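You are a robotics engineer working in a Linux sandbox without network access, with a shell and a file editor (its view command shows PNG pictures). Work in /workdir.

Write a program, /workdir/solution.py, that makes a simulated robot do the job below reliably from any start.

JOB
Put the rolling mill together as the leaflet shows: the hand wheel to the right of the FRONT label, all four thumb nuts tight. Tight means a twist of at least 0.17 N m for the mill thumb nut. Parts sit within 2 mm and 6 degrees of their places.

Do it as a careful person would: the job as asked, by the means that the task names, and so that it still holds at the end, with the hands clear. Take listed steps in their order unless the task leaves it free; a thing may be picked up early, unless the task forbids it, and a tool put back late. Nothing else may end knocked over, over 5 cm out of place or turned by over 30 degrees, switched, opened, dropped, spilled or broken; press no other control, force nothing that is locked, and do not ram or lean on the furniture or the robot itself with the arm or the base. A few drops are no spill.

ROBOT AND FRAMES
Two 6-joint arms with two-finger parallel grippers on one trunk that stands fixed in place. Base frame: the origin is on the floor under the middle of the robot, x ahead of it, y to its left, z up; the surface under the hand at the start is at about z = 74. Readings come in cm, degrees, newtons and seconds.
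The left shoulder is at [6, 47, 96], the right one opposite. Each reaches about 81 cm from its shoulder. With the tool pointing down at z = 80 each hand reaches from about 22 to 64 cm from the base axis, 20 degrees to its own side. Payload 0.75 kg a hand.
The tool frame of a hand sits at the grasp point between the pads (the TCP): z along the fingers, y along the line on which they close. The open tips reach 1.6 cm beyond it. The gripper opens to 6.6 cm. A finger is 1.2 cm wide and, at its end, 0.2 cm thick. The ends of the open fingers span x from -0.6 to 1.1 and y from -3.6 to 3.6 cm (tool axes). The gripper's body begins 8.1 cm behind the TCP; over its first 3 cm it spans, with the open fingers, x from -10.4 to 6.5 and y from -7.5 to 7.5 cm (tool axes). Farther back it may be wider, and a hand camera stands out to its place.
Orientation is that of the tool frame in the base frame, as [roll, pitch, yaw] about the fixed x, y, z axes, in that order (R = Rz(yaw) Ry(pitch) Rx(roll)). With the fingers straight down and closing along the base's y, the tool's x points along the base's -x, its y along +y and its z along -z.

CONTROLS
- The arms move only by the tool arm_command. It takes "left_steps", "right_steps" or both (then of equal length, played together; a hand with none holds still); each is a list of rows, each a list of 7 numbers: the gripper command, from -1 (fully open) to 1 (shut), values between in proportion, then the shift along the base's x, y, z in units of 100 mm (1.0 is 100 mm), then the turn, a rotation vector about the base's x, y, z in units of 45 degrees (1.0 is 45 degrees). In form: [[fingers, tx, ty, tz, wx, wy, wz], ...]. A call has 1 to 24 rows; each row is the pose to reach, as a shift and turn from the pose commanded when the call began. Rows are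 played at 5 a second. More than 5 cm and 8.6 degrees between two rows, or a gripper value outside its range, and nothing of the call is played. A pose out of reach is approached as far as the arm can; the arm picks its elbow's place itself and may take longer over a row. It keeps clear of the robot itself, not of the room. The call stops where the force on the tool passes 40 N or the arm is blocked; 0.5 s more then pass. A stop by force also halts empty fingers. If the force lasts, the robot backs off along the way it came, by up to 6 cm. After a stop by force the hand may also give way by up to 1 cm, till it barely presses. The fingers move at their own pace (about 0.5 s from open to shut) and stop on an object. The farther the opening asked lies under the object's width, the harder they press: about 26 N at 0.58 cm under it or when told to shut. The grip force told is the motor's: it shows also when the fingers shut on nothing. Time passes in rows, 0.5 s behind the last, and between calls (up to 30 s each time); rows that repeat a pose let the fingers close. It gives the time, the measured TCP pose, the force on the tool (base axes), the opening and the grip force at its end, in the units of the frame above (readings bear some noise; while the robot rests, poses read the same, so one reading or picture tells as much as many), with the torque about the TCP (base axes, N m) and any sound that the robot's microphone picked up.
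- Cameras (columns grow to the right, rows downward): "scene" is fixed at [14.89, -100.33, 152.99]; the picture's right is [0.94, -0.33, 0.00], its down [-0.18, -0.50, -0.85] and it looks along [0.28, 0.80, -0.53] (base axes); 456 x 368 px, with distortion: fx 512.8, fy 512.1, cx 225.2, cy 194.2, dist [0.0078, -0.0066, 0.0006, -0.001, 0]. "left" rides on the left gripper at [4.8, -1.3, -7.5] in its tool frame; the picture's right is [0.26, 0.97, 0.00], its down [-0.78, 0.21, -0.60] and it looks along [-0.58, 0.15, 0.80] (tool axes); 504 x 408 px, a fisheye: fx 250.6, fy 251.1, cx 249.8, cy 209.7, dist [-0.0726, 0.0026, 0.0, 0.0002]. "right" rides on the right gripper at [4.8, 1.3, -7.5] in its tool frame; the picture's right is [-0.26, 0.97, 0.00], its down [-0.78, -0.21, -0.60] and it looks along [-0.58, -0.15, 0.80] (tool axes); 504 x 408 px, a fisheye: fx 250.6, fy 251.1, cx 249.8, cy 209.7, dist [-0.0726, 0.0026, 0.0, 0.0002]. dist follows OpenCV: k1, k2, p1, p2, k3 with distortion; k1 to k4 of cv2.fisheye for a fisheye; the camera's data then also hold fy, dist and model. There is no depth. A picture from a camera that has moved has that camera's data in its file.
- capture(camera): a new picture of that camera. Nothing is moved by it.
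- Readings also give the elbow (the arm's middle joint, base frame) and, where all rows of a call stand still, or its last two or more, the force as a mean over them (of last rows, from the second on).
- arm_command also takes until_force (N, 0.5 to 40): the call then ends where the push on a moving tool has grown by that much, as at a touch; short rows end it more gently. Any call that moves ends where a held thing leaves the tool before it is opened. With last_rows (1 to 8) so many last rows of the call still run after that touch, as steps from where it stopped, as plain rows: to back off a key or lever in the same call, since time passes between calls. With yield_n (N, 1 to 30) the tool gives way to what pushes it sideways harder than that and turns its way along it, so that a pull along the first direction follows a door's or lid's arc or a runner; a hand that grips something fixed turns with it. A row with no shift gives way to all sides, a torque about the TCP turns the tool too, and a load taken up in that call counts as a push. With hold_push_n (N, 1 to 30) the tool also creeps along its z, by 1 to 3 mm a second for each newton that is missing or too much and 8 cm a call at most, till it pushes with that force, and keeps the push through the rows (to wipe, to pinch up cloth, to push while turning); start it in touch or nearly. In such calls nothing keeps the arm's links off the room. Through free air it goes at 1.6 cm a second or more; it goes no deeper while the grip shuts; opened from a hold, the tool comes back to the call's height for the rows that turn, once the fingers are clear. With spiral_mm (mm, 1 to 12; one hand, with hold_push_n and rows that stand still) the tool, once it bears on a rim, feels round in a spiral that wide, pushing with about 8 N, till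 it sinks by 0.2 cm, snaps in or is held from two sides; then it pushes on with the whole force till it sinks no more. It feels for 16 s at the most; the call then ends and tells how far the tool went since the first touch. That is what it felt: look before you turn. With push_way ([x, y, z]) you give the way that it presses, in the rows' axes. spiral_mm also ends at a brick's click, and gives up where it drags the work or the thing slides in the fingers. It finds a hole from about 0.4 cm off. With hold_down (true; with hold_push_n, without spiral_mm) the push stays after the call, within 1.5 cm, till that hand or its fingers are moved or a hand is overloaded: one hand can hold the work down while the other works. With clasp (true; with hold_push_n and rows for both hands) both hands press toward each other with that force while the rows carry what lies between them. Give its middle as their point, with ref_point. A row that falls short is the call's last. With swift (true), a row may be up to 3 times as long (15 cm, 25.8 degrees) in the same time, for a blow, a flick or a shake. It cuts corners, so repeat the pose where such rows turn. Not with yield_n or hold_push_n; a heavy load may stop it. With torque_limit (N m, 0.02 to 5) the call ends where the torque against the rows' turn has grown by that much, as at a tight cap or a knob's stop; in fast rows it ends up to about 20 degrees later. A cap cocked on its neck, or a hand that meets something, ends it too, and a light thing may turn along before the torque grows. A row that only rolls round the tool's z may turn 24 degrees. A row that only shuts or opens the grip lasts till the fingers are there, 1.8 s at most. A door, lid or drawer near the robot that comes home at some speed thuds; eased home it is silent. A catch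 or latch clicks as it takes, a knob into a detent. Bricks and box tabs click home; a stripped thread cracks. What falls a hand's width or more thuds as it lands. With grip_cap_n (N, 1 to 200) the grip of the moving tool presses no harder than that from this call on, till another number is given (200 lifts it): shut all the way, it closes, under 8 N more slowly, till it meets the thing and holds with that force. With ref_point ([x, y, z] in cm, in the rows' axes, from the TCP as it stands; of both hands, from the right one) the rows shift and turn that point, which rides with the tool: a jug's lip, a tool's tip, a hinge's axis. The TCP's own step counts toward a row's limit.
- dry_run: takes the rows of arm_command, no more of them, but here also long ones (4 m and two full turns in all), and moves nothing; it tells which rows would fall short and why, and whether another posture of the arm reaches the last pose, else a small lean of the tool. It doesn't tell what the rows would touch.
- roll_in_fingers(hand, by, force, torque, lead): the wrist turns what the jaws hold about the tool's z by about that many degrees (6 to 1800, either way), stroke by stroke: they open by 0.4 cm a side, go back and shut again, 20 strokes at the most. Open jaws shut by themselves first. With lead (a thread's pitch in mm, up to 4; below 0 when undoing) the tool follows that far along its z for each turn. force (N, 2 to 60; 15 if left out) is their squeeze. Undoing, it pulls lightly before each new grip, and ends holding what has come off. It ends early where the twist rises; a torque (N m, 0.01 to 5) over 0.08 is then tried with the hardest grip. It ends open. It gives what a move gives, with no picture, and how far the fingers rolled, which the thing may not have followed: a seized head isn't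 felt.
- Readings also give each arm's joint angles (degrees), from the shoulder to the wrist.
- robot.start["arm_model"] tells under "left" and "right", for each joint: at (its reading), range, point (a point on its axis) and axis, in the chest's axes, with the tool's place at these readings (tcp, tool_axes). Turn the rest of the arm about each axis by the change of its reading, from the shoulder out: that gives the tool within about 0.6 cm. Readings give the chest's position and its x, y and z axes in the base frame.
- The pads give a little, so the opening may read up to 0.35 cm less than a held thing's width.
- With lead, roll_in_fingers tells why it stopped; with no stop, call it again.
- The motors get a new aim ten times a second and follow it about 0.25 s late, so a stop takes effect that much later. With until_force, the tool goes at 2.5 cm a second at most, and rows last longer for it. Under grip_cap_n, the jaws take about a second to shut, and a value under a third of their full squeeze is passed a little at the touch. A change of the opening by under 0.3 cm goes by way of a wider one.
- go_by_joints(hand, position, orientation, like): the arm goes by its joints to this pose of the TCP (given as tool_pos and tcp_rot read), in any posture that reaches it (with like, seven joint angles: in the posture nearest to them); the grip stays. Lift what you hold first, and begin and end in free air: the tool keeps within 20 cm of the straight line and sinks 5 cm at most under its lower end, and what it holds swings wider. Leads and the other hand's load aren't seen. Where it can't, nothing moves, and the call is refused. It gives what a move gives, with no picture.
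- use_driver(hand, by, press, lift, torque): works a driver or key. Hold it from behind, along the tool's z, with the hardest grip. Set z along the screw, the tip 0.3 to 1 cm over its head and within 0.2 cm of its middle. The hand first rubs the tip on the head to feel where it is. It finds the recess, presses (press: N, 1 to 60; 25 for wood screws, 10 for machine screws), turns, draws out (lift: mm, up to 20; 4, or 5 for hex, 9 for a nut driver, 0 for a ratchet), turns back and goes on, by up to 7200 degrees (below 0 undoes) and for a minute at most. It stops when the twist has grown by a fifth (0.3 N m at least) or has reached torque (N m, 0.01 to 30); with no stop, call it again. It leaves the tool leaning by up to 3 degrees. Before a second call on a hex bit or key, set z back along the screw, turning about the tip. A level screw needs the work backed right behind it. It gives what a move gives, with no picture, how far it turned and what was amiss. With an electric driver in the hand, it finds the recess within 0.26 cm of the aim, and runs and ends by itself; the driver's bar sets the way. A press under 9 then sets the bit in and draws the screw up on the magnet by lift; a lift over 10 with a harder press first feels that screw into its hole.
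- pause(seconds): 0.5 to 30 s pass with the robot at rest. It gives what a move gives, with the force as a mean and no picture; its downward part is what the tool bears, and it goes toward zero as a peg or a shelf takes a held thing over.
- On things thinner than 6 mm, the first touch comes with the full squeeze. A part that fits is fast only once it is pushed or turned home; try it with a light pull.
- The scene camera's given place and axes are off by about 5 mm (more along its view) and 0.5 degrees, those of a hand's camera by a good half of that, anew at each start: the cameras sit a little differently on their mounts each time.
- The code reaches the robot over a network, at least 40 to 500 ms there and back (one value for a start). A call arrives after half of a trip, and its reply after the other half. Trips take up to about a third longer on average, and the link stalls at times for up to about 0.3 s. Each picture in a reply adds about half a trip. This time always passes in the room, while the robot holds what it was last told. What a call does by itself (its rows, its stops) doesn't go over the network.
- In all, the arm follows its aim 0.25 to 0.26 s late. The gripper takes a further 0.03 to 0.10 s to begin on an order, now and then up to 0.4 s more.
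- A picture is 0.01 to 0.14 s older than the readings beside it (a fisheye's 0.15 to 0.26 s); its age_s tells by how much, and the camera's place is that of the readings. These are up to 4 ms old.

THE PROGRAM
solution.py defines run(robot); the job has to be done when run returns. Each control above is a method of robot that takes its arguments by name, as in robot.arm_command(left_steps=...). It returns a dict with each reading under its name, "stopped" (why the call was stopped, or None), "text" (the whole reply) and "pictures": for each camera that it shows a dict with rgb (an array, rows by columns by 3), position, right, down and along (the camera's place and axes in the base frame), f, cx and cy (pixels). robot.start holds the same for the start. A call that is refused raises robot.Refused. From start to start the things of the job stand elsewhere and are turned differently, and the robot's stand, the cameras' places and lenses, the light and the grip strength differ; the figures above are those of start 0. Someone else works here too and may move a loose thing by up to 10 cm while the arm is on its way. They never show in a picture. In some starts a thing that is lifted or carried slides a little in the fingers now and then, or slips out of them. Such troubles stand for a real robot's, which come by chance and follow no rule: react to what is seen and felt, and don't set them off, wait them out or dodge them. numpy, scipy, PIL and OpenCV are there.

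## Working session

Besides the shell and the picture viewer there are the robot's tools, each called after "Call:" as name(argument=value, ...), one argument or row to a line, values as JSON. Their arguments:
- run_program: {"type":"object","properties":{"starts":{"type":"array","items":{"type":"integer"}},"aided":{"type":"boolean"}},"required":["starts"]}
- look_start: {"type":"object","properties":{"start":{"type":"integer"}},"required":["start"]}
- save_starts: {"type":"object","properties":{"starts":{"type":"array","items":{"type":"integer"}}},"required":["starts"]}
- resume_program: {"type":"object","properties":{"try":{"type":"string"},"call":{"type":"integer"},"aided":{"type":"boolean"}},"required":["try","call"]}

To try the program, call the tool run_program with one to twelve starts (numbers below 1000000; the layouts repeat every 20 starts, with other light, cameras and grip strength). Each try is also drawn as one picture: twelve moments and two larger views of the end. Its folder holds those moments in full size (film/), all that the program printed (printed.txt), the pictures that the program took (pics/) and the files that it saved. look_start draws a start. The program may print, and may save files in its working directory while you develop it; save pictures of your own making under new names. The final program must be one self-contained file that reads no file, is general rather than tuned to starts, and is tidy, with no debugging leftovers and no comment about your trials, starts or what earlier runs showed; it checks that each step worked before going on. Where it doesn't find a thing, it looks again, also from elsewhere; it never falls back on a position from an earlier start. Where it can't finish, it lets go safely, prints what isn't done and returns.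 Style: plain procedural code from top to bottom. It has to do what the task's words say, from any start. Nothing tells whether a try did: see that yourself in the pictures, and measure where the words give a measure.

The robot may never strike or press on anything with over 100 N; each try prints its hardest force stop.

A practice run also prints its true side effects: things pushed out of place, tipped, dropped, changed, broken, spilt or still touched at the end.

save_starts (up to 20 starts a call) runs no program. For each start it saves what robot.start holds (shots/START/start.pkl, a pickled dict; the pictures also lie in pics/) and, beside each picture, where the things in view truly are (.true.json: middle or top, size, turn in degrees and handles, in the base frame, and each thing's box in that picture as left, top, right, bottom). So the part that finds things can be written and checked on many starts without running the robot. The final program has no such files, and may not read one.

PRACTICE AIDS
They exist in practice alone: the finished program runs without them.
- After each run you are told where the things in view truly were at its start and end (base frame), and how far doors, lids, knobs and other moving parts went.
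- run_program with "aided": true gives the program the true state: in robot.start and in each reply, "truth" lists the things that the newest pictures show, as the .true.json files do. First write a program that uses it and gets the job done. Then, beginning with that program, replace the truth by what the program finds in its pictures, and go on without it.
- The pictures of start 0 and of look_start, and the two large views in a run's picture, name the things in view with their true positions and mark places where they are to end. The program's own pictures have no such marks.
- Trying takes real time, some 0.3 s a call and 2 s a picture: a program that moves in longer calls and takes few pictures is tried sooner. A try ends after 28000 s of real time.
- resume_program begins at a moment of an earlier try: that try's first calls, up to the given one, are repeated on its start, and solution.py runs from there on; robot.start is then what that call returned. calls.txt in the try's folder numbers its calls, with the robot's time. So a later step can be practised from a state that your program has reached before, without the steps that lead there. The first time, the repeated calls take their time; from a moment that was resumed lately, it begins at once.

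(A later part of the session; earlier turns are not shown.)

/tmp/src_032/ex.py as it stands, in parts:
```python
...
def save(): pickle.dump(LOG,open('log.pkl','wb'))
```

```bash
cd /workdir; sed -n 1600,2050p final.py
```

```text
    """Makes one shape of all that is built so far."""
    built = [part for part in parts if part['seat'] is not None]
    SHAPES['mill'] = {'edges': np.vstack([moved(part['seat'], SHAPES[part['kind']]['edges']) for part in built
                                          if part['kind'] not in BLOCKS + ROLLERS]),
                      'faces': [f for part in built for f in faces_in(part['seat'], SHAPES[part['kind']]['faces'])],
                      'corners': SHAPES['frame']['corners']}


def see_mill(view, radius=0.0):
    """Corrects the pose of the mill by a view."""
    shape_mill()
    others = [part for part in neighbours(state['work'][:3, 3]) if part['seat'] is None]
    found = locate(view, 'mill', state['work'], slack_of(0.3 + radius / 2, (0.4, 0.4, 1 + 3 * radius)), radius, others)
    if found['score'] < (0.22 if found['count'] > 150 else 0.15):
        raise Trouble('the mill is not where it was')
    move_mill(found['pose'])


def spot_mill(views):
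    """The score and the pose of the mill in views, which may have been shifted and turned."""
    shape_mill()
    level = pose((*state['work'][:2, 3], BOARD), turn(Z * heading(state['work'][:, 0])))
    camera = camera_of(views[0])
    for span in (0, 4, 12):
        tries = [match(views[0], SHAPES['mill'], inv(camera) @ level @ pose((x, y, 0), turn(Z * yaw * DEG)), 3)
                 for x, y in itertools.product(range(-span, span + 1, 4), repeat=2) for yaw in range(-42, 43, 7)]
        tries = [locate(views[0], 'mill', raised(camera @ seen, BOARD - (camera @ seen)[2, 3]), slack_of(1.0, (1, 1, 5)), 1.5)
                 for _, seen in sorted(tries, key=lambda t: -t[0])[:3 + span]]
        score, T = refine_over(views, 'mill', max(tries, key=lambda t: t['score'])['pose'], slack_of(0.3, 1), ())
        if score > 0.28:
            break
    return score, T


def find_mill():
    top = state['work'][:3, 3] + (9 + state['troubles'] % 3) * Z
    views = [look_at(top, 9)]
    score, T = spot_mill(views + [look_at(top, 8, views)])
    if score < 0.2:
        raise Trouble('the mill was not found')
    move_mill(T)


def off_seat(part, seat):
    """How far a held part is from its seat, in the mill's axes."""
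    return (inv(state['work']) @ held_pose(part) - seat)[:3, 3]


def over_seat(part, seat, height):
    """The tool pose that holds a part at a height over its seat."""
    return state['work'] @ raised(seat, height) @ inv(part['held'])


def foot_of(part, seat):
    """The point of a held part that goes in first, in the tool frame."""
    return apply(part['held'], seat[2, :3] * (SHAPES[part['kind']]['corners'] @ seat[2, :3]).min())


def check_hold(part, seat, height):
    """Makes sure that the hand has room at the seat and reaches a height over it, as the part now sits in the fingers."""
    hand, tools = part['hand'], np.array([over_seat(part, seat, 0), over_seat(part, seat, height)])
    if clearance(tools[0], gap_of(hand), obstacles())[0] < -0.15 or not within_limits(joints_at(hand, tools), -3.5).all():
        raise Trouble(f'the {part["kind"]} has shifted in the fingers')


def line_up(part, seat, height):
    """Brings a held part to a height over its seat, by sight."""
    hand = part['hand']
    for tries in range(4):
        view = look(hand)
        see_held(part, view, 0.0 if tries else 0.4)
        see_mill(view, 0.0 if tries else 0.6)
        check_hold(part, seat, height)
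        if np.all(abs(off_seat(part, seat) - (height + 0.45) * Z) < (0.3, 0.3, 0.45)):
            break
        slide(hand, over_seat(part, seat, height + 0.45))
    lower(part, seat, height)
    settle(hand, over_seat(part, seat, height), foot_of(part, seat), 0.035, 0.17)


def lower(part, seat, height):
    """Aims a held part at a height over its seat. Tells how far it stays above that."""
    hand, T = part['hand'], over_seat(part, seat, height)
    q = joints_at(hand, T)
    if abs(q[0] - joints(hand)[0]) < 0.25 * DEG:
        q[0] = joints(hand)[0]
    follow(hand, [trimmed(hand, q, T, foot_of(part, seat))[0]], 0.7, free=False)
    return off_seat(part, seat)[2] - height


def feel(part, seat, radius):
    """Rubs a held part round in a widening spiral, by the wrist, so that it finds its way in."""
    hand, q, foot = part['hand'], joints(part['hand']), foot_of(part, seat)
    middle, aims = over_seat(part, seat, off_seat(part, seat)[2]), []
    pivot = pose(apply(middle, foot))
    for share in [*np.linspace(0, 1, 23), 0]:
        angle = 6 * np.pi * share
        sway = pose(radius * share ** 0.7 * turn(Z * angle)[0], turn(Z * 1.5 * DEG * np.sin(1.4 * angle)))
        wrist = aim_for(hand, trimmed(hand, q, pivot @ sway @ inv(pivot) @ middle, foot)[0])
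        aims.append(np.r_[arms[hand]['aim'][:3], wrist[3:]])
    play(hand, aims)


def sink(part, seat, heights, radius):
    """Lowers a held part through heights, feeling for the way where it is held up. Tells whether it got there."""
    for height in heights:
        for more in (0, 0.2):
            if lower(part, seat, height - more) < 0.33 + more:
                break
            feel(part, seat, radius + more)
            if off_seat(part, seat)[2] - height < 0.25:
                break
        else:
            return False
    return True


def press_home(part, seat):
    """Presses a held part onto its seat. Tells whether it is seen to be there."""
    if lower(part, seat, -0.3) > 0.42:
        feel(part, seat, 0.2)
    view = look(part['hand'])
    see_held(part, view, 0.0)
    see_mill(view)
    return np.all(abs(off_seat(part, seat)) < ((0.3, 0.3, 0.25) if part['kind'] == 'nut' else (0.3, 0.5, 0.4)))


def insert(part, seat, gates):
    """Puts a held part on its seat. gates are the heights over it at which it may catch."""
    hand = part['hand']
    travel(hand, over_seat(part, seat, gates[0] + 1.6))
    for radius in (0.2, 0.3) * 2:
        for gate, next_gate in zip(gates, gates[1:] + (-0.2,)):
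            if gate == gates[0] or part['kind'] in ROLLERS:
                line_up(part, seat, gate + 0.3)
            count = int((gate - next_gate - 0.8) / 1.5 + 1.8)
            if not sink(part, seat, np.linspace(gate - 0.5, next_gate + 0.35, count), radius):
                break
        else:
            if press_home(part, seat):
                part.update(seat=seat, pose=state['work'] @ seat)
                let_go(part, LET_GO, max(gates[0], 3))
                return
        slide(hand, over_seat(part, seat, gates[0] + 0.9), 1.2, free=False)
        regain_aim(hand)
    raise Trouble(f'the {part["kind"]} does not go in')


def sits_on(kind, T, seat):
    """Whether a part at T is on a seat. A nut may be screwed down from there."""
    actual = inv(state['work']) @ T
    shift = (actual - seat)[:3, 3]
    return (np.all(abs(shift + np.clip(-shift[2], 0, THREAD if kind == 'nut' else 0.3) * Z) < 0.35)
            and length(turn_of((actual @ inv(seat))[:3, :3])) < 13 * DEG)


def note_seat(part, seat):
    """Takes a part for built in, as it is seen to sit on a seat."""
    actual = inv(state['work']) @ part['pose']
    shift = np.clip((actual - seat)[:3, 3], (-0.07, -0.07, -THREAD * (part['kind'] == 'nut')), (0.07, 0.07, 0))
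    part['seat'] = pose(seat[:3, 3] + shift, turn(turn_of((actual @ inv(seat))[:3, :3]) * Z) @ seat[:3, :3])
    move_mill(state['work'])


def check_seated(part, hand, seat, gates):
    """Looks whether a part sits on its seat and not higher up."""
    set_gap(hand, OPEN if part['kind'] not in ROLLERS else 4.5)
    view = look(hand)
    see_mill(view, 0.4)
    heights = (0, *gates, -THREAD / 2, -THREAD) if part['kind'] == 'nut' else (0, *gates)
    tries = [(locate(view, part['kind'], state['work'] @ raised(seat, height), slack_of(0.15, 3), 0,
                     neighbours(part['pose'][:3, 3], part)), height) for height in heights]
    found = max(tries, key=lambda t: t[0]['score'] - 0.05 * (t[1] > 0))[0]
    if found['score'] < 0.24 or not sits_on(part['kind'], found['pose'], seat):
        lose(part, 'is not seen on its seat')
    part['pose'] = found['pose']
    note_seat(part, seat)


def seated_at(kind, seat):
    return next((part for part in parts if part['kind'] == kind and part['seat'] is not None
                 and length((part['seat'] - seat)[:3, 3]) < 1), None)


def loose(kind, seat):
    """The loose part of a kind that lies nearest to a seat."""
    if missing(kind):
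        search_bench(kind)
    return min((part for part in parts if part['kind'] == kind and part['seat'] is None),
               key=lambda part: length((part['pose'] - state['work'] @ seat)[:3, 3]))


def clear_ground(ground, mill, spared=None):
    """Sets aside the small parts that lie on some ground or too near the mill's next place. Tells whether there were any."""
    state['lane'] = ground
    in_the_way = [part for part in parts if is_small(part) and part is not spared
                  and (cKDTree(ground).query(footprint(part['kind'], part['pose']))[0].min() < 1.1
                       or mill is not state['work'] and hemmed_in(part, mill))]
    for part in in_the_way:
        seats = next(seats for kind, seats, _ in STEPS if kind == part['kind'])
        hand, grip, width, goal, _ = plan(part, seats, mill, aside=True)
        pick(part, hand, grip, width)
        set_down(part, goal)
    state['lane'] = ground[:0]
    return bool(in_the_way)


def mount(kind, seats, gates):
    if seated_at(kind, seats[0]):
        return
    part = loose(kind, seats[0])
    for seat in seats:
        if sits_on(kind, part['pose'], seat):
            return note_seat(part, seat)
    for _ in range(7):
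        hand, grip, width, goal, seat = plan(part, seats, state['work'])
        if seat is not None:
            pick(part, hand, grip, width)
            insert(part, seat, gates)
            return check_seated(part, hand, seat, gates)
        if not clear_ground(footprint(kind, goal), state['work'], part):
            pick(part, hand, grip, width)
            set_down(part, goal)
    raise Trouble(f'the {kind} cannot be brought to the mill')


# ---------------------------------------------------------------- tightening the nuts

NUT_POINT = np.array([0.35, 0.0, 1.48])
# Twists in N m: that which tells that a nut is down, that with which it is tightened, and the least that it must bear.
SNUG, FIRM, TIGHT = 0.12, 0.28, 0.19


def rolled(hand, nut, roll):
    """The upright tool pose with the fingertips round a nut, well clear of the yoke, and the last joint at a roll."""
    x, y, z = nut['seat'][:3, 3]
    T = state['work'] @ pose((x, y, max(z - 0.1, 12.22)), turn(np.pi * Y))
    ahead = (roll - joints_at(hand, T)[5] + np.pi) % (2 * np.pi) - np.pi
    return T @ spun(Z * SIDE[hand] * ahead) @ pose(-NUT_POINT)


def roll_to(hand, nut, roll, pace, **options):
    """Rolls the fingers round a nut, while the rest of the wrist keeps them centred on it."""
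    q, start, aims = joints(hand), arms[hand]['aim'][5], []
    for angle in np.linspace(start, roll, int(abs(roll - start) / pace) + 2)[1:]:
        aims.append([*aim_for(hand, trimmed(hand, np.r_[q[:5], angle], rolled(hand, nut, angle), NUT_POINT)[0])[:5], angle])
    play(hand, aims, swift=pace > 8 * DEG, **options)


def twist(hand, nut, start, by, limit):
    """Grips a nut at a roll and turns it on, both in degrees. Tells whether its twist rose to the limit."""
    first, last = SIDE[hand] * DEG * np.array([start, start + by])
    roll_to(hand, nut, first, 23.8 * DEG)
    settle(hand, rolled(hand, nut, first), NUT_POINT, 0.1, 0.17)
    set_gap(hand, 0)
    if not 1.9 < gap_of(hand) < 2.7:
        set_gap(hand, 3.6)
        raise Trouble('a nut was missed')
    roll_to(hand, nut, last, by / 13.9 * DEG, torque_limit=limit)
    met = 'torque' in (state['reading']['stopped'] or '')
    set_gap(hand, 3.6)
    nut['seat'] = raised(nut['seat'], -min(PITCH * by / 360, nut['seat'][2, 3] + THREAD - STUD_TOP))
    if not arms[hand]['sure']:
        regain_aim(hand)
        slide(hand, rolled(hand, nut, joints(hand)[5]), free=False)
    return met


def tighten(kind, seats, gates):
    mount(kind, seats, gates)
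    nut = seated_at(kind, seats[0])
    hand = nearer_hand(nut['pose'][:3, 3])
    park(OTHER[hand])
    travel(hand, raised(rolled(hand, nut, -165 * DEG * SIDE[hand]), 3))
    check_seated(nut, hand, seats[0], gates)
    set_gap(hand, 3.6)
    slide(hand, raised(rolled(hand, nut, -165 * DEG * SIDE[hand]), 0.2))
    for stroke in range(16):
        if twist(hand, nut, -165, 330, SNUG) and (twist(hand, nut, 7 * stroke - 160, 50, FIRM)
                                                  or twist(hand, nut, 7 * stroke - 150, 40, TIGHT)):
            break
    else:
        raise Trouble('a nut does not come tight')
    slide(hand, raised(tool(hand), 3))
    check_seated(nut, hand, seats[0], gates)
    if nut['seat'][2, 3] > STUD_TOP - THREAD / 2:
        raise Trouble('a nut is not down on the yoke')


# ---------------------------------------------------------------- sliding the mill
# The hand slides the mill by a front post. It pushes in strokes, swinging about its fingertips with the elbow at
# rest, because the elbow's friction would add to the force that the robot reads and stop it.

SWINGS = (27, 22, 17, 12, 0)
LIFT = 0.4


def swung(grip, angle):
    """A grip on a post, or an array of them, swung about the fingertips to lean so many degrees more."""
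    R, result = turn(-angle * DEG * Y), grip.copy()
    result[..., :3, :3] = R @ grip[..., :3, :3]
    result[..., :3, 3] += (grip - result)[..., :3, :3] @ TIPS
    return result


def post_grip(goal, swings):
    """The hand, the grip on a post and the swing with which to slide the mill. An arm is stiffest along its reach."""
    grips, widths, _, _ = grips_of('frame')
    choices = []
    for hand, swing in itertools.product(SIDE, swings):
        costs = ((135 - tilt_of(grips) / DEG + swing / 2) / 10) ** 2 + 2 * (grips[:, 1, 3] * SIDE[hand] > 0) - 0.3 * swing
        for T, held in ((state['work'], grips), (goal, swung(grips, swing))):
            points = np.vstack([apply(part['pose'] if part['seat'] is None else T @ part['seat'], SHAPES[part['kind']]['cloud'])
                                for part in parts])
            room = np.minimum(*(clearance(T @ held @ pose(-back * Z), widths + PLAY, points) for back in (0, 4)))
            costs = costs + np.where(room > 0.3, 0, np.inf)
            costs = costs + np.maximum(*(reach_costs(hand, T @ held @ pose(-back * Z), 60) for back in (0, 5)))
        costs = costs - 20 * abs(unit((goal - state['work'])[:3, 3]) @ unit(goal[:3, 3] - SHOULDER[hand]))
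        choices.append((costs.min(), hand, grips[costs.argmin()], swing))
    cost, hand, grip, swing = min(choices, key=lambda choice: choice[0])
    if cost == np.inf:
        raise Trouble('there is no way to grip the frame')
    return hand, grip, swing


def haul(hand, goal, grips):
    """Slides the held mill toward a goal with as much force as that takes, bearing some of its weight.

    The hand passes through the grips on the way, and stops at the last. Returns about where the mill then is."""
    def rest():
        return (apply(goal @ grips[0], TIPS) - apply(tool(hand), TIPS)) * [1, 1, 0]

    way, effort, k = unit(rest()), 8.0, 0
    for _ in range(40):
        before, elbow = rest(), joints(hand)[2]
        if before @ way < 0.6 or gap_of(hand) < 1.2 or 0 < k == len(grips) - 1:
            break
        course = unit(before - (before @ way - 5) * way)
        arms[hand]['force'] = effort * (course + LIFT * Z)
        choices = joints_at(hand, pose(0.2 * course - before) @ goal @ grips)
        k = np.argmin(abs(choices[:, 2] - elbow))
        choices[1:, 2] = elbow
        if not follow(hand, [choices[k]], 0.5, free=False):
            break
        spare = 35 - length(state['reading'][hand + '_force'])
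        effort = np.clip(effort + min(2 * (1.3 - (before - rest()) @ way), 0.4 * spare), 4, 32)
    arms[hand]['force'], mill = 0 * Z, pose(-rest()) @ goal
    follow(hand, [joints_at(hand, mill @ grips[k])], 1.5, free=False)
    return mill


def shove(goal, swings):
    """Slides the mill over the board toward a goal."""
    hand, grip, swing = post_grip(goal, swings)
    park(OTHER[hand])
    arms[hand]['gap'] = OPEN
    travel(hand, state['work'] @ grip @ pose(-5 * Z))
    see_mill(look(hand), 1.0)
    set_gap(hand, 1.8 + PLAY)
    slide(hand, state['work'] @ grip)
    settle(hand, state['work'] @ grip, TIPS, 0.15, 0.3)
    set_gap(hand, 0)
    move_mill(haul(hand, goal, np.array([swung(grip, angle) for angle in np.arange(0, swing + 0.1, 0.25)])))
    set_gap(hand, 1.8 + PLAY)
    slide(hand, tool(hand) @ pose(-5 * Z), free=False)
    regain_aim(hand)
    find_mill()


def bring_mill(goal, near_enough, swings):
    for _ in range(12):
        if length((state['work'] - goal)[:2, 3]) < near_enough:
            return
        clear_ground(lane_to(goal), goal)
        shove(goal, swings)
    raise Trouble('the mill did not slide far enough')


def fetch_mill():
    bring_mill(work_place(), 1.8, (0,))


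def return_mill():
    bring_mill(state['home'], 2.0, SWINGS)


# ---------------------------------------------------------------- the job

def recover():
    """Brings both hands into free air, empty. Finds the mill again if they were at it, and looks for lost parts."""
    at_mill = bool(parts) and any(length((tool(hand) - state['work'])[:2, 3]) < 16 for hand in SIDE)
    state['astray'] = state['astray'] or at_mill
    state['lane'] = state['lane'][:0]
    for hand, arm in arms.items():
        if not arm['load'] and arm['gap'] < 2:
            set_gap(hand, gap_of(hand) + 1)
        if tool(hand)[2, 3] < BOARD + 17:
            slide(hand, raised(tool(hand), min(8, BOARD + 18 - tool(hand)[2, 3])), 1.5, free=False)
        lose_aim(hand)
        if arm['load']:
            set_down(arm['load'], arm['load']['taken'])
    if state['astray']:
        find_mill()
        state['astray'] = False
    for kind in filter(missing, state['last seen']):
        search_near(kind)


def attempt(action, *arguments):
    """Tries a step until it has worked. Tells whether it did."""
    for tries in range(9):
        state['tries'] = tries
        try:
            if tries:
                recover()
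            action(*arguments)
            return True
        except (Trouble, state['robot'].Refused) as trouble:
            state['troubles'] += 1
            print(f'Trying again, because {trouble}.')
    return False


def begin(robot):
    state.update({'robot': robot, 'reading': robot.start, 'troubles': 0, 'astray': False,
                  'last seen': {}, 'lane': np.zeros((0, 2))})
    for hand in SIDE:
        arms[hand] = {'error': np.zeros(9), 'lags': FIRST_LAGS, 'gap': OPEN, 'load': None, 'force': 0 * Z,
                      'tint': BOARD_TINT}
        lose_aim(hand)
        regain_aim(hand)


def run(robot):
    begin(robot)
    mounts = [(f'mounting a {step[0]}', mount, *step) for step in STEPS]
    nuts = [('tightening a nut', tighten, *STEPS[k]) for k in (9, 12, 10, 11)]
    jobs = [('finding the parts', survey), ('drawing the frame near', fetch_mill), *mounts[:-3], *nuts, *mounts[-3:],
            ('putting the mill back', return_mill)]
    for k, (_, *job) in enumerate(jobs):
        if not attempt(*job):
            print('Not done: ' + ', '.join(name for name, *_ in jobs[k:]) + '.')
            attempt(recover)
            break
    else:
        print('The mill is assembled.')
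    for hand in SIDE:
        attempt(park, hand)
```

```bash
cd /workdir; cat lg lf; ./lg 035 185 640 700 | cut -c1-200 | head -90
```

```text
#!/bin/bash
# lg RUN START [from-call to-call]
f=$(ls -d /workdir/runs/$(printf %03d $1)_start$2 /workdir/runs/$(printf %03d $1)_start$2_* 2>/dev/null | head -1)/out.txt
if [ -n "$3" ]; then awk -v a=$3 -v b=${4:-99999} '{ if (match($0,/^\[[0-9]+/)) n=substr($0,2,RLENGTH-1)+0; if (n>=a && n<=b) print }' $f; else grep -E "TROUBLE|RETRY|GAVE|Error|SEATED|!!|SHOVED|DROPPED|LANDED" $f | grep -v torque; fi | tr -s ' ' | sed 's/\[ /[/g; s/ \]/]/g; s/\([ [-]\)0\.\([0-9]\)/\1.\2/g; s/^\[\([0-9]*\) [0-9]*s\]/\1/' | cut -c1-200
#!/bin/bash
# lf RUN START from to PATTERN
/workdir/lg $1 $2 $3 $4 | grep -E "$5" | cut -c1-150awk: fatal: cannot open file `/out.txt' for reading: No such file or directory
```

```bash
cd /workdir; cat src/sol_full.py; cat src/x2.py; cat src/build.py; ls runs | tail -20; cat runs/033_start168/printed.txt
```

```text
exec(open('/workdir/src/live.py').read())
whole=run
def run(robot):
  try: whole(Rec(robot))
  except Exception: note(traceback.format_exc())
  finally: save()
from truth import layout,KIND
def brief(T): return np.r_[T[:3,3],turn_of(T[:3,:3])/DEG]
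def true_pose(t):
    k=t['kind']; return pose(np.array(t['centre'])+(k=='wheel')*.9*Y,turn(Z*(t['yaw']+(0 if k in('gear','handle') else 90))*DEG))
def true_F(s): return np.array([t['centre'] for t in layout(s) if t['kind']=='roller'][0])-[8.7,21,3.1]
def true_of(part):
    t=min((t for t in state.get('truth') or () if KIND.get(t['name'])==part['kind']),key=lambda t:length(t['centre']-part['pose'][:3,3]),default=None)
    return t and (t['centre'],t['yaw'],t['tilt'])
import re
s=''.join(open(f'/workdir/src/{f}.py').read() for f in open('/workdir/src/order.txt').read().split() if f!='x2')
s='\n'.join(l for l in s.split('\n') if not l.endswith('# dev'))
s=re.sub(r'\n{4,}','\n\n\n',s).rstrip()+'\n'
compile(s,'solution','exec'); open('/workdir/final.py','w').write(s)
print(len(s.split('\n')),'lines; longest',max(map(len,s.split('\n'))))
032_start148
032_start151
032_start153
032_start154
033_start168
033_start170
034_start158
034_start163
034_start166
034_start169
034_start175
034_start176
034_start177
034_start179
035_start166
035_start168
035_start169
035_start180
035_start184
035_start185
Trying again, because the handle does not go in.
Trying again, because the arm was stopped on its way.
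Trying again, because the arm was stopped on its way.
Trying again, because the arm was stopped on its way.
Trying again, because the handle does not go in.
Trying again, because the handle does not go in.
The mill is assembled.
```

```bash
cd /workdir; ./lg 35 185 640 700 | cut -c1-170 | head -70
```

```text
645 held .64 [.04 .05 -.13 -.57 -1.94 -1.21] 2.28
647 held .68 [-0. .01 -.02 -.14 -.69 -.25] 2.28
647 mill .60 218 [.06 .18 -.09 .41 -.15 -.4]
647 line [-.21 -.1 1.78] [-.47 1.17 .39]
647 room .72
648 lower 1.00 [.14 -.03 1.36] [1.5, -3.2, 3.5] 2.28
653 line [-.02 .02 1.06]
654 lower .20 [.08 -.13 .52] [-3.8, 6.3, 2.7] 2.28
655 lower -.30 [.13 -.14 .49] [3.0, -5.4, 10.3] 2.28
656 feel [.04 -.01 .53] [-2.7, 2.8, 7.9] 2.28
657 held .70 [.01 -0. -.01 -.26 -.44 -.18] 2.28
657 mill .57 212 [.05 .05 .12 .21 -.04 -.35]
657 home [.03 .02 .43]
657 RETRY
659 held .64 [0. 0. -.01 -.16 -.35 -.29] 2.28
659 mill .59 204 [.02 -.03 .09 .34 -.11 .53]
659 line [-.07 .16 1.48] [-.75 .54 .04]
659 room .71
660 lower 1.00 [.05 .02 1.13] [-6.8, 9.3, .0] 2.28
662 line [-.03 -.02 1.06]
663 lower .20 [.05 -.01 .41] [-2.4, 3.8, 3.4] 2.28
664 lower -.30 [.06 -.02 .39] [-8.5, 10.8, 5.6] 2.28
665 feel [.23 -.14 .35] [.6, -2.6, 8.1] 2.28
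666 held .64 [-0. 0. 0. -.05 -.02 -.04] 2.28
666 mill .57 200 [-.01 .08 -.17 .02 .03 -.12]
666 home [.24 -.21 .51]
666 RETRY
668 held .66 [0. 0. -0. -.13 -.04 -.26] 2.28
668 mill .58 205 [.03 -.08 .44 -.18 -.05 .09]
668 line [0. .09 1.02] [.2 .24 .16]
668 room .70
669 lower 1.00 [.11 -.08 1.04] [10.2, -14.3, -3.0] 2.28
674 line [-.06 .04 1.11]
675 lower .20 [.14 -.11 .36] [1.7, -.8, 2.5] 2.28
676 lower -.30 [.17 -.1 .09] [2.3, -4.1, 6.4] 2.28
677 held .58 [0. -0. -0. .04 .1 .02] 2.28
677 mill .60 203 [-.03 .02 -.41 -.01 .07 .04]
677 home [.19 -.13 .5]
677 RETRY
679 held .65 [.01 -0. 0. .22 .53 .4] 2.28
679 mill .56 203 [.01 -.08 .27 -.14 -.18 -.01]
679 line [.08 -.05 1.3] [.6 -.19 -.24]
679 room .71
680 lower 1.00 [.19 -.25 1.24] [11.1, -13.7, -1.3] 2.28
685 line [.08 -.06 1.08]
686 lower .20 [.01 .01 .21] [2.9, -4.2, 4.9] 2.28
687 lower -.30 [.1 -.03 .2] [.7, -.5, 7.5] 2.28
688 feel [.13 -.02 .2] [-2.3, 1.9, 5.0] 2.28
689 held .63 [0. -0. -0. -.01 -.04 -0.] 2.28
689 mill .56 207 [-.01 .12 -.26 .38 .15 -.11]
689 home [.12 -.04 .51]
689 RETRY
690 TROUBLE the nut does not go in
695 down [.12 -.11 .15 .04 -.29 .23]
```

```bash
cd /workdir; cat src/live.py; grep -n "stopped\|Stopped" runs/033_start168/calls.txt | grep -v -i torque | cut -c1-220 | head -20; wc -l runs/033_start168/calls.txt; ls runs/033_start168 runs/033_start168/pics | head -30
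```

```text
# development loader: runs the parts in one namespace and records everything
import os,sys,pickle,time,traceback
sys.path.insert(0,'/workdir/src')
os.environ['OMP_NUM_THREADS']=os.environ['OPENBLAS_NUM_THREADS']='1'
for f in open('/workdir/src/order.txt').read().split(): exec(compile(open(f'/workdir/src/{f}.py').read(),f'/workdir/src/{f}.py','exec'))
cv2.setNumThreads(1)
np.set_printoptions(precision=2,suppress=True,linewidth=200)
LOG=[]; OUT=open('out.txt','w'); START=int(os.getcwd().split('start')[-1].split('_')[0]); T0=time.time()
BASE=[0]
def note(*a): print('[%d %.0fs]'%(BASE[0]+len(LOG),time.time()-T0),*a,file=OUT,flush=True)
class Rec:
    def __init__(s,robot): s.r=robot; s.start=robot.start; s.Refused=robot.Refused
    def __getattr__(s,name):
        def f(**k):
            r=getattr(s.r,name)(**k)
            if name=='capture':
                LOG.append(dict(kind='pic',h=k['camera'],pic=r['pictures'][k['camera']],r=state['reading'],truth=r.get('truth'),tag=state.get('tag',''))); state['truth']=r.get('truth')
            else:
                LOG.append(dict(kind='move',name=name,k=k,r=r,tag=state.get('tag','')))
                extra=[l for l in r['text'].split('\n') if not l.startswith(('clock','left_','right_','chest','stops so far','stopped','left joints allow','right joints allow'))]
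                if r['stopped'] or extra: note('   !!',name,(r['stopped'] or '')[:150],extra)
            return r
        return f
DRAW=[]
def save():
    pickle.dump(LOG,open('log.pkl','wb')); pickle.dump(DRAW,open('draw.pkl','wb'))
def checkpoint(name):
    pickle.dump((arms,{k:v for k,v in state.items() if k!='robot'},parts,BASE[0]+len(LOG)),open(f'ck_{name}.pkl','wb')); note('CHECKPOINT',name,'cpu %.0f'%time.process_time(),'clock',state['reading']['clock'])
def restore(robot,run,name):
    import glob
    a,s,p,BASE[0]=pickle.load(open(glob.glob(f'/workdir/runs/{run:03d}_start{START}*/ck_{name}.pkl')[0],'rb')); arms.update(a); state.update(s); parts[:]=p; state.update(robot=Rec(robot),reading=robot.start if 'left_tool_pos' in robot.start else s['reading'])
    for a in arms.values(): a.setdefault('force',0*Z)
FIRST=[0]
1236 runs/033_start168/calls.txt
runs/033_start168:
calls.txt
film
film.png
printed.txt
solution.pyls: cannot access 'runs/033_start168/pics': No such file or directory
```

```bash
cd /workdir; sed -n 1020,1130p runs/033_start168/calls.txt | cut -c1-130 | awk '{$1=$1};1' | head -30; grep -c . runs/033_start168/calls.txt; grep -n -i "force\|block" runs/033_start168/calls.txt | cut -c1-200 | head
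```

```text
1020 1712.5 s capture
1021 1714.2 s arm_command
1022 1714.4 s capture
1023 1715.7 s arm_command
1024 1716.6 s arm_command
1025 1717.5 s arm_command
1026 1718.4 s arm_command
1027 1719.7 s arm_command
1028 1720.8 s arm_command
1029 1726.4 s arm_command
1030 1727.3 s arm_command
1031 1732.8 s arm_command
1032 1734.8 s arm_command
1033 1735.0 s capture
1034 1737.0 s arm_command
1035 1738.1 s arm_command
1036 1739.0 s arm_command
1037 1739.9 s arm_command
1038 1740.9 s arm_command
1039 1741.8 s arm_command
1040 1742.9 s arm_command
1041 1748.4 s arm_command
1042 1749.5 s arm_command
1043 1750.9 s arm_command
1044 1756.4 s arm_command
1045 1757.3 s arm_command
1046 1762.8 s arm_command
1047 1764.7 s arm_command
1048 1764.9 s capture
1049 1767.0 s arm_command
1236
```

```bash
cd /workdir; for d in runs/03[2-5]_start*; do [ -f $d/out.txt ] || continue; echo "$(basename $d) $(grep -E 'SEATED (gear|handle)' $d/out.txt | tr -s ' ' | sed 's/^\[\([0-9]*\) [0-9]*s\]/\1/; s/SEATED//' | tr '\n' ';' | cut -c1-260)"; done; grep -n "dev$" src/pa_steps.py | cut -c1-190
```

```text
032_start142 907  gear 0.52 179 [-0. 0.02 0.02] [0.52 0.09] ([45.6, 9.7, 87.4], -10.0, 0);950  gear 0.48 175 [-0.01 -0. 0.04] [0.48 0.09] ([45.3, 18.0, 87.4], 125.0, 0);1005  handle 0.57 171 [-0.04 0.03 0.05] [0.57 0.1 0.26] ([45.5, 13.9, 88.8], -89.0, 0);
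032_start147 843  gear 0.56 179 [-0.06 0. 0.17] [0.56 0.09] ([39.9, 5.7, 87.4], -54.0, 0);874  gear 0.53 177 [-0.02 -0.02 0.02] [0.53 0.08] ([39.8, 14.1, 87.4], 56.0, 0);904  handle 0.63 122 [-0.01 -0.01 0.03] [0.63 0.21 0.6 ] ([39.9, 9.9, 88.8], 91.0, 0);
032_start148 
032_start151 876  gear 0.56 143 [ 0.03 -0. -0.02] [0.56 0.11] ([37.2, 3.6, 87.4], 148.0, 0);903  gear 0.49 179 [-0.03 0.01 0.02] [0.49 0.07] ([36.7, 12.0, 87.4], 149.0, 0);934  handle 0.45 173 [-0. -0.04 0.09] [0.45 0.1 0.21] ([37.0, 7.8, 88.8], -87.0, 0);
032_start153 871  gear 0.50 177 [ 0.02 0.03 -0.01] [0.5 0.09] ([40.3, 5.3, 87.4], -145.0, 0);903  gear 0.51 178 [ 0. 0.04 -0. ] [0.51 0.09] ([40.0, 13.7, 87.4], 14.0, 0);937  handle 0.59 125 [0.01 0.03 0.06] [0.59 0.2 0.57] ([40.1, 9.5, 88.8], 91.0, 0);
032_start154 808  gear 0.51 182 [ 0. -0.01 0.02] [0.51 0.09] ([40.9, 5.3, 87.4], 37.0, 0);839  gear 0.53 144 [ 0.02 -0.02 -0. ] [0.53 0.14] ([40.6, 13.6, 87.4], -144.0, 0);869  handle 0.40 175 [-0.02 -0.08 0.06] [0.4 0.05 0.12] ([40.7, 9.5, 88.8], -88.0, 0);
034_start158 853  gear 0.50 175 [-0. -0.02 0.03] [0.5 0.1] ([39.2, 3.6, 87.4], -144.0, 0);885  gear 0.53 178 [ 0.04 0.04 -0.03] [0.53 0.1 ] ([38.9, 12.0, 87.4], 17.0, 0);911  handle 0.63 125 [0. 0.01 0. ] [0.63 0.23 0.61] ([39.0, 7.9, 88.8], 92.0, 0);
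034_start163 796  gear 0.53 181 [ 0.03 0.04 -0.05] [0.53 0.07] ([40.5, 5.6, 87.4], -121.0, 0);825  gear 0.52 176 [ 0.02 0.03 -0.02] [0.52 0.06] ([40.2, 13.9, 87.4], -77.0, 0);855  handle 0.60 126 [0.01 0.04 0.03] [0.6 0.24 0.58] ([40.4, 9.8, 88.8], -88.0, 0);
034_start166 
034_start169 
034_start175 841  gear 0.47 180 [-0.01 0.02 0.03] [0.47 0.1 ] ([40.2, 5.7, 87.4], -54.0, 0);879  gear 0.48 179 [0.01 0.03 0.01] [0.48 0.06] ([40.0, 14.1, 87.4], -10.0, 0);904  handle 0.57 123 [-0. 0.03 0.01] [0.57 0.2 0.55] ([40.1, 9.9, 88.8], 92.0, 0);
034_start176 862  gear 0.52 177 [ 0. -0.03 0.03] [0.52 0.11] ([40.1, 5.6, 87.4], -100.0, 0);911  gear 0.48 169 [-0.02 -0.02 0.07] [0.48 0.11] ([39.9, 14.0, 87.4], -102.0, 0);937  handle 0.59 124 [0. 0. 0.02] [0.59 0.19 0.58] ([40.0, 9.9, 88.8], 91.0, 0);
034_start177 837  gear 0.54 154 [-0.02 0.01 0.02] [0.54 0.12] ([38.5, 4.3, 87.4], -10.0, 0);865  gear 0.49 182 [-0.01 -0.01 0.03] [0.49 0.08] ([38.2, 12.7, 87.4], -167.0, 0);893  handle 0.54 124 [-0. 0.02 0.04] [0.54 0.2 0.52] ([38.4, 8.5, 88.8], 91.0, 0);
034_start179 770  gear 0.45 160 [0.02 0.01 0.02] [0.45 0.11] ([49.1, 13.8, 87.4], 78.0, 0);803  gear 0.54 179 [ 0.04 -0.01 -0.02] [0.54 0.09] ([49.1, 22.2, 87.4], 79.0, 0);850  handle 0.55 167 [ 0.01 -0.02 0.03] [0.55 0.18 0.53] ([49.1, 17.9, 88.8], -90.0, 0);
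035_start166 986  gear 0.59 159 [ 0.03 -0.03 -0.05] [0.59 0.17] ([40.6, 5.3, 87.4], 126.0, 0);1013  gear 0.57 180 [-0.03 -0.01 0.05] [0.57 0.08] ([40.3, 13.7, 87.4], 12.0, 0);1054  handle 0.63 119 [0. 0.01 0.03] [0.63 0.23 0.62] ([40.4, 9.6, 88.8], -88.0, 0);
035_start168 831  gear 0.53 183 [ 0.01 -0.02 0.02] [0.53 0.09] ([40.6, 5.2, 87.4], -166.0, 0);873  gear 0.60 179 [0.01 0.02 0.03] [0.6 0.09] ([40.2, 13.6, 87.4], -98.0, 0);899  handle 0.60 169 [-0.01 0.01 0.03] [0.6 0.14 0.59] ([40.4, 9.4, 88.8], 92.0, 0);
035_start169 923  gear 0.52 181 [ 0.02 0.04 -0.03] [0.52 0.1 ] ([40.5, 4.5, 87.4], -51.0, 0);972  gear 0.54 177 [ 0.06 0.05 -0.05] [0.54 0.1 ] ([40.1, 12.9, 87.4], 37.0, 0);1217  handle 0.54 168 [0.01 0.03 0.02] [0.54 0.13 0.26] ([40.3, 8.7, 88.8], 93.0, 0);
035_start180 952  gear 0.50 179 [ 0.02 -0. 0.02] [0.5 0.1] ([40.4, 5.6, 87.4], -145.0, 0);992  gear 0.50 179 [0. 0.03 0.02] [0.5 0.08] ([40.1, 14.0, 87.4], 15.0, 0);1023  handle 0.57 172 [0.01 0.01 0.06] [0.57 0.14 0.35] ([40.2, 9.8, 88.8], 92.0, 0);
035_start184 967  gear 0.51 158 [ 0.02 -0.02 -0.02] [0.51 0.12] ([42.0, 7.5, 87.4], -54.0, 0);991  gear 0.44 161 [-0.01 0.02 0.1 ] [0.44 0.13] ([41.6, 15.9, 87.4], 127.0, 0);1056  handle 0.50 178 [-0.02 0.02 0.07] [0.5 0.09 0.14] ([41.8, 11.6, 88.8], 92.0, 0);
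035_start185 1139  gear 0.53 179 [ 0.04 0.03 -0.02] [0.53 0.09] ([41.2, 7.7, 87.4], 103.0, 0);1190  gear 0.52 173 [0. 0.05 0.03] [0.52 0.1 ] ([41.0, 16.1, 87.4], -101.0, 0);1246  handle 0.61 172 [0.01 0. 0.02] [0.61 0.14 0.41] ([41.1, 11.8, 88.8], -88.0, 0);
42:    note('  held %.2f' % found['score'], brief(inv(tips) @ inv(guess) @ found['pose'] @ tips), gap_of(part['hand']))  # dev
59:    note('  pick %.2f' % found['score'], brief(found['pose']), brief(inv(part['pose']) @ found['pose']))  # dev
66:        note('  gap', gap_of(hand), width)  # dev
95:    note('  down', brief(inv(T) @ held_pose(part)))  # dev
122:    note('  mill %.2f %d' % (found['score'], found['count']), brief(inv(state['work']) @ found['pose']))  # dev
139:        note('spot mill', span, round(score, 2), brief(T))  # dev
172:    note('  room %.2f' % clearance(tools[0], gap_of(hand), obstacles())[0])  # dev
184:        note('  line', off_seat(part, seat), turn_of((inv(state['work']) @ held_pose(part) @ inv(seat))[:3, :3]) / DEG)  # dev
191:    note('  line', off_seat(part, seat))  # dev
201:    note('  lower %.2f' % height, off_seat(part, seat), state['reading'][hand + '_force'], gap_of(hand))  # dev
216:    note('  feel', off_seat(part, seat), state['reading'][hand + '_force'], gap_of(hand))  # dev
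240:    note('  home', off_seat(part, seat))  # dev
260:        note('RETRY')  # dev
291:    note('  SEATED', part['kind'], '%.2f %d' % (found['score'], found['count']), (inv(state['work']) @ found['pose'] - seat)[:3, 3], np.array([t[0]['score'] for t in tries]), true_of(par
372:    back = apply(inv(rolled(hand, nut, joints(hand)[5])) @ tool(hand), NUT_POINT)[2] - 1.48  # dev
379:    note('  twist', limit, gap_of(hand), round(SIDE[hand] * joints(hand)[5] / DEG - start), '%.2f' % -back, apply(inv(state['work']) @ tool(hand), NUT_POINT) - (*nut['seat'][:2, 3], 12))
```

```bash
cd /workdir; awk '$4=="capture" || $4=="go_by_joints" {printf "%s%s ", $1, substr($4,1,1)} ' runs/033_start168/calls.txt | tr ' ' '\n' | tail -75 | tr '\n' ' '; echo; awk 'NR>860{d=$2-p; if(d>4.5) printf "%s(%.1f) ", $1, d} {p=$2}' runs/033_start168/calls.txt
cat > solution.py <<'E'
import numpy as np
from PIL import Image
def run(robot):
    print(robot.start['text'])
    ims=[]
    for c in ('left','right','scene'):
        r=robot.capture(camera=c)
        Image.fromarray(r['pictures'][c]['rgb']).save(f'my_{c}.png')
        print(c,[ (t) for t in r.get('truth',[]) if 'gear' in str(t) or 'handle' in str(t.get('name'))])
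E
```

```text
805c 809c 811c 813c 823c 827c 831c 837c 839c 841c 851c 853c 866c 875c 877c 883c 886g 891g 895g 899g 908c 910c 912c 922c 924c 926c 928c 930c 943c 945c 947c 949c 962c 964c 966c 968c 981c 983c 985c 987c 1000g 1006c 1008c 1010c 1018c 1020c 1022c 1033c 1048c 1061c 1069c 1071g 1078g 1082c 1085c 1087c 1093c 1095c 1097c 1107c 1120c 1130c 1134c 1136c 1158c 1160c 1163c 1184c 1186c 1189c 1208c 1210c 1213c 1233c 1235c 
862(5.5) 864(5.6) 871(5.6) 874(5.5) 882(5.5) 887(5.5) 906(6.1) 909(6.1) 911(5.1) 939(5.5) 941(5.6) 958(5.6) 960(5.5) 977(5.5) 979(5.5) 996(5.5) 998(5.6) 1005(6.0) 1009(7.5) 1029(5.6) 1031(5.5) 1041(5.5) 1044(5.5) 1046(5.5) 1055(5.6) 1057(5.5) 1059(5.6) 1068(5.6) 1072(5.6) 1080(6.1) 1083(6.4) 1086(7.2) 1103(5.5) 1105(5.5) 1116(5.5) 1118(5.5) 1135(6.7) 1156(6.4) 1161(9.3) 1182(6.2) 1187(8.9) 1206(5.9) 1211(9.2) 1231(6.0) 1236(6.5) 
```

Call:
resume_program(
  try="033_start168",
  call=941,
  aided=true,
)

```text
start 168: the program ran to its end; ended at 1586 s after 3 calls; force stops 3, the hardest at 47 N; side effects: mill frame was pushed out of place; mill handle is still touched; picture: runs/036_start168/film.png
truly, at the start (base frame, cm): bronze bearing block middle [35.6, 17.9, 75.6], turned 146.0 degrees; bronze bearing block middle [44.5, 29.4, 75.6], turned 85.0 degrees; hand wheel roller middle [55.4, 23.1, 77.9], turned -90.0 degrees; double bearing block middle [39.7, 42.5, 75.5], turned -163.0 degrees; double bearing block middle [57.0, 34.7, 75.9], turned -180.0 degrees; plain roller middle [62.7, 24.0, 77.9], turned -90.0 degrees; blue bearing cap middle [38.5, -13.6, 76.0], turned -111.0 degrees; blue bearing cap middle [47.2, 40.3, 75.2], turned 1.0 degrees; mill yoke middle [61.1, -13.6, 77.1], turned 133.0 degrees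; adjusting gear middle [43.2, -25.3, 75.8], turned -113.0 degrees; adjusting gear middle [54.5, -31.4, 75.0], turned 156.0 degrees; gap handle middle [32.8, 0.9, 76.4], turned 118.0 degrees; mill thumb nut middle [40.0, 9.0, 75.5], turned -90.0 degrees; mill thumb nut middle [40.0, 3.2, 75.5], turned -90.0 degrees; mill thumb nut middle [40.0, -2.6, 75.5], turned -90.0 degrees; mill thumb nut middle [40.0, -8.4, 75.5], turned -90.0 degrees
truly, at the end (base frame, cm): hand wheel roller middle [39.9, 8.8, 79.7], turned -88.0 degrees; double bearing block middle [40.0, 5.5, 81.3], turned -88.0 degrees; plain roller middle [39.9, 9.8, 82.8], turned -88.0 degrees; blue bearing cap middle [40.0, 5.5, 84.1], turned 92.0 degrees; mill yoke middle [39.9, 9.6, 86.7], turned 92.0 degrees; adjusting gear middle [40.1, 5.4, 87.4], turned -156.0 degrees; adjusting gear middle [39.8, 13.9, 87.4], turned 127.0 degrees; gap handle middle [39.2, 10.4, 91.5], turned 91.0 degrees; mill thumb nut middle [35.4, 13.8, 86.9], turned -111.0 degrees; mill thumb nut middle [44.0, 14.1, 86.9], turned -116.0 degrees; mill thumb nut middle [44.3, 5.7, 86.9], turned -164.0 degrees; mill thumb nut middle [35.7, 5.4, 86.9], turned 152.0 degrees; mill frame middle [39.9, 9.7, 81.1], turned -88.0 degrees; brown work board middle [50.9, 3.0, 75.9], turned -90.0 degrees
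clock: 1585.0
left_tool_pos: [39.09, 10.16, 93.29]
left_tcp_rot: [-176.5, -1.1, 90.2]
left_force: [2.6, -3.6, -4.5]
left_wrist_torque: [-0.02, -0.1, 0.09]
left_finger_gap: 1.5
left_finger_force: 33.5
left_joint angles: [47.3, 32.3, 0.0, 67.3, 1.8, 83.7, -42.7]
left_elbow: [20.3, 31.5, 118.19]
right_tool_pos: [30.24, -44.18, 99.36]
right_tcp_rot: [179.6, 0.9, -174.8]
right_force: [0.0, -0.6, 0.6]
right_wrist_torque: [-0.01, 0.0, -0.04]
right_finger_gap: 6.58
right_finger_force: 0.1
right_joint angles: [6.3, -20.9, 0.0, 124.0, 0.4, 76.0, 0.9]
right_elbow: [0.92, -47.6, 126.21]
left joints allow a turn about the tool's z of: [130.0, -210.0]
chest position: [-0.01, -0.01, 95.98]
chest axes: [[1.0, 0.0, 0.0], [0.0, 1.0, 0.0], [0.0, 0.0, 1.0]]
stops so far: 3, the hardest at 47 N
left [{'name': 'adjusting gear', 'centre': [40.1, 5.4, 87.4], 'size': [5.3, 5.3, 2.0], 'yaw': -156.0, 'tilt': 0, 'foot_top_z': [86.4, 88.4]}, {'name': 'adjusting gear', 'centre': [39.8, 13.9, 87.4], 'size': [5.3, 5.3, 2.0], 'yaw': 127.0, 'tilt': 0, 'foot_top_z': [86.4, 88.4]}, {'name': 'gap handle', 'centre': [39.1, 10.4, 91.4], 'size': [6.8, 4.1, 4.8], 'yaw': 91.0, 'tilt': 3, 'foot_top_z': [88.8, 94.1]}]
right [{'name': 'adjusting gear', 'centre': [40.1, 5.4, 87.4], 'size': [5.3, 5.3, 2.0], 'yaw': -156.0, 'tilt': 0, 'foot_top_z': [86.4, 88.4]}, {'name': 'adjusting gear', 'centre': [39.8, 13.9, 87.4], 'size': [5.3, 5.3, 2.0], 'yaw': 127.0, 'tilt': 0, 'foot_top_z': [86.4, 88.4]}, {'name': 'gap handle', 'centre': [39.2, 10.4, 91.5], 'size': [6.8, 4.1, 4.8], 'yaw': 91.0, 'tilt': 3, 'foot_top_z': [88.8, 94.1]}]
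scene [{'name': 'adjusting gear', 'centre': [40.1, 5.4, 87.4], 'size': [5.3, 5.3, 2.0], 'yaw': -156.0, 'tilt': 0, 'foot_top_z': [86.4, 88.4]}, {'name': 'adjusting gear', 'centre': [39.8, 13.9, 87.4], 'size': [5.3, 5.3, 2.0], 'yaw': 127.0, 'tilt': 0, 'foot_top_z': [86.4, 88.4]}, {'name': 'gap handle', 'centre': [39.2, 10.4, 91.5], 'size': [6.8, 4.1, 4.8], 'yaw': 91.0, 'tilt': 3, 'foot_top_z': [88.8, 94.1]}]
```

```bash
cd /workdir; python3 -c "
from PIL import Image
a=[Image.open(f'runs/036_start168/my_{c}.png') for c in ('left','scene')]
W=Image.new('RGB',(504+456,408)); W.paste(a[0],(0,0)); W.paste(a[1],(504,0)); W.save('v/a.png')"; awk '$4=="capture" || $4=="go_by_joints" {printf "%s%s ", $1, substr($4,1,1)} ' runs/033_start168/calls.txt | tr ' ' '\n' | tail -100 | head -45 | tr '\n' ' '; echo; awk 'NR>700 && NR<900{d=$2-p; if(d>4.5) printf "%s(%.1f) ", $1, d} {p=$2}' runs/033_start168/calls.txt
```

```text
547c 553c 557c 560c 599g 607g 611c 614c 648g 655g 659c 662c 696g 704g 708c 711c 759g 766g 770c 773c 779c 781c 792c 796c 799c 805c 809c 811c 813c 823c 827c 831c 837c 839c 841c 851c 853c 866c 875c 877c 883c 886g 891g 895g 899g 
771(4.6) 780(5.7) 789(5.5) 797(7.3) 806(6.2) 807(5.5) 828(6.0) 845(5.6) 847(5.5) 850(5.6) 862(5.5) 864(5.6) 871(5.6) 874(5.5) 882(5.5) 887(5.5) 
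```

View /workdir/v/a.png

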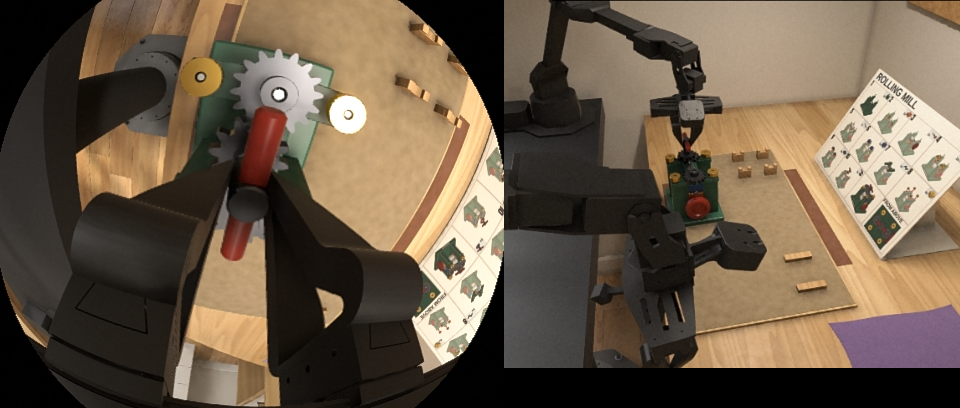

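```bash
cd /workdir; awk 'NR>=826 && NR<=925{printf "%s%s(%.1f) ", $1, substr($4,1,1), $2-p} {p=$2}' runs/033_start168/calls.txt; echo; diff <(sed -n '/^def recover/,/^def attempt/p' runs/033_start168/solution.py) <(sed -n '/^def recover/,/^def attempt/p' final.py); sed -n '/^def set_down/,/^# ---/p' runs/033_start168/solution.py
```

```text
826a(1.3) 827c(0.2) 828a(6.0) 829a(4.0) 830a(3.3) 831c(0.2) 832a(1.5) 833a(1.5) 834a(1.0) 835a(1.3) 836a(1.5) 837c(0.2) 838a(4.1) 839c(0.2) 840a(1.5) 841c(0.2) 842a(1.4) 843a(0.9) 844a(1.4) 845a(5.6) 846a(1.3) 847a(5.5) 848a(1.1) 849a(0.9) 850a(5.6) 851c(0.2) 852a(2.1) 853c(0.2) 854a(1.5) 855a(1.0) 856a(0.9) 857a(0.9) 858a(0.9) 859a(0.9) 860a(1.4) 861a(1.1) 862a(5.5) 863a(1.1) 864a(5.6) 865a(1.9) 866c(0.2) 867a(2.4) 868a(1.0) 869a(1.3) 870a(1.1) 871a(5.6) 872a(0.9) 873a(0.9) 874a(5.5) 875c(0.2) 876a(2.0) 877c(0.2) 878a(1.9) 879a(1.3) 880a(1.2) 881a(0.9) 882a(5.5) 883c(0.2) 884a(2.2) 885a(1.3) 886g(1.0) 887a(5.5) 888a(2.3) 889a(1.8) 890a(3.3) 891g(1.0) 892a(2.2) 893a(1.4) 894a(2.9) 895g(0.9) 896a(2.2) 897a(1.4) 898a(3.3) 899g(1.0) 900a(2.1) 901a(1.8) 902a(2.9) 903a(3.1) 904a(2.2) 905a(2.3) 906a(6.1) 907a(1.3) 908c(0.2) 909a(6.1) 910c(0.2) 911a(5.1) 912c(0.2) 913a(1.5) 914a(2.0) 915a(1.0) 916a(1.0) 917a(1.1) 918a(1.3) 919a(1.1) 920a(1.3) 921a(1.9) 922c(0.2) 923a(3.7) 924c(0.2) 925a(1.7) 
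def set_down(part, T):
    hand = part['hand']
    travel(hand, raised(T, 1.6) @ inv(part['held']))
    slide(hand, raised(T, 0.6) @ inv(part['held']))
    for height in (-0.1, -0.45):
        if (held_pose(part) - T)[2, 3] > 0.25:
            slide(hand, raised(T, height) @ inv(part['held']), 0.6, free=False)
    up = T[:3, :3] @ (T[2, :3] if part['kind'] in ROLLERS else np.round(T[2, :3]))
    part['pose'] = T if T is part['taken'] else lying(part['kind'], held_pose(part)[:3, 3], turn_onto(up, Z) @ T[:3, :3])
    let_go(part, PLAY, 4.5)


# ---------------------------------------------------------------- putting parts into the mill
```

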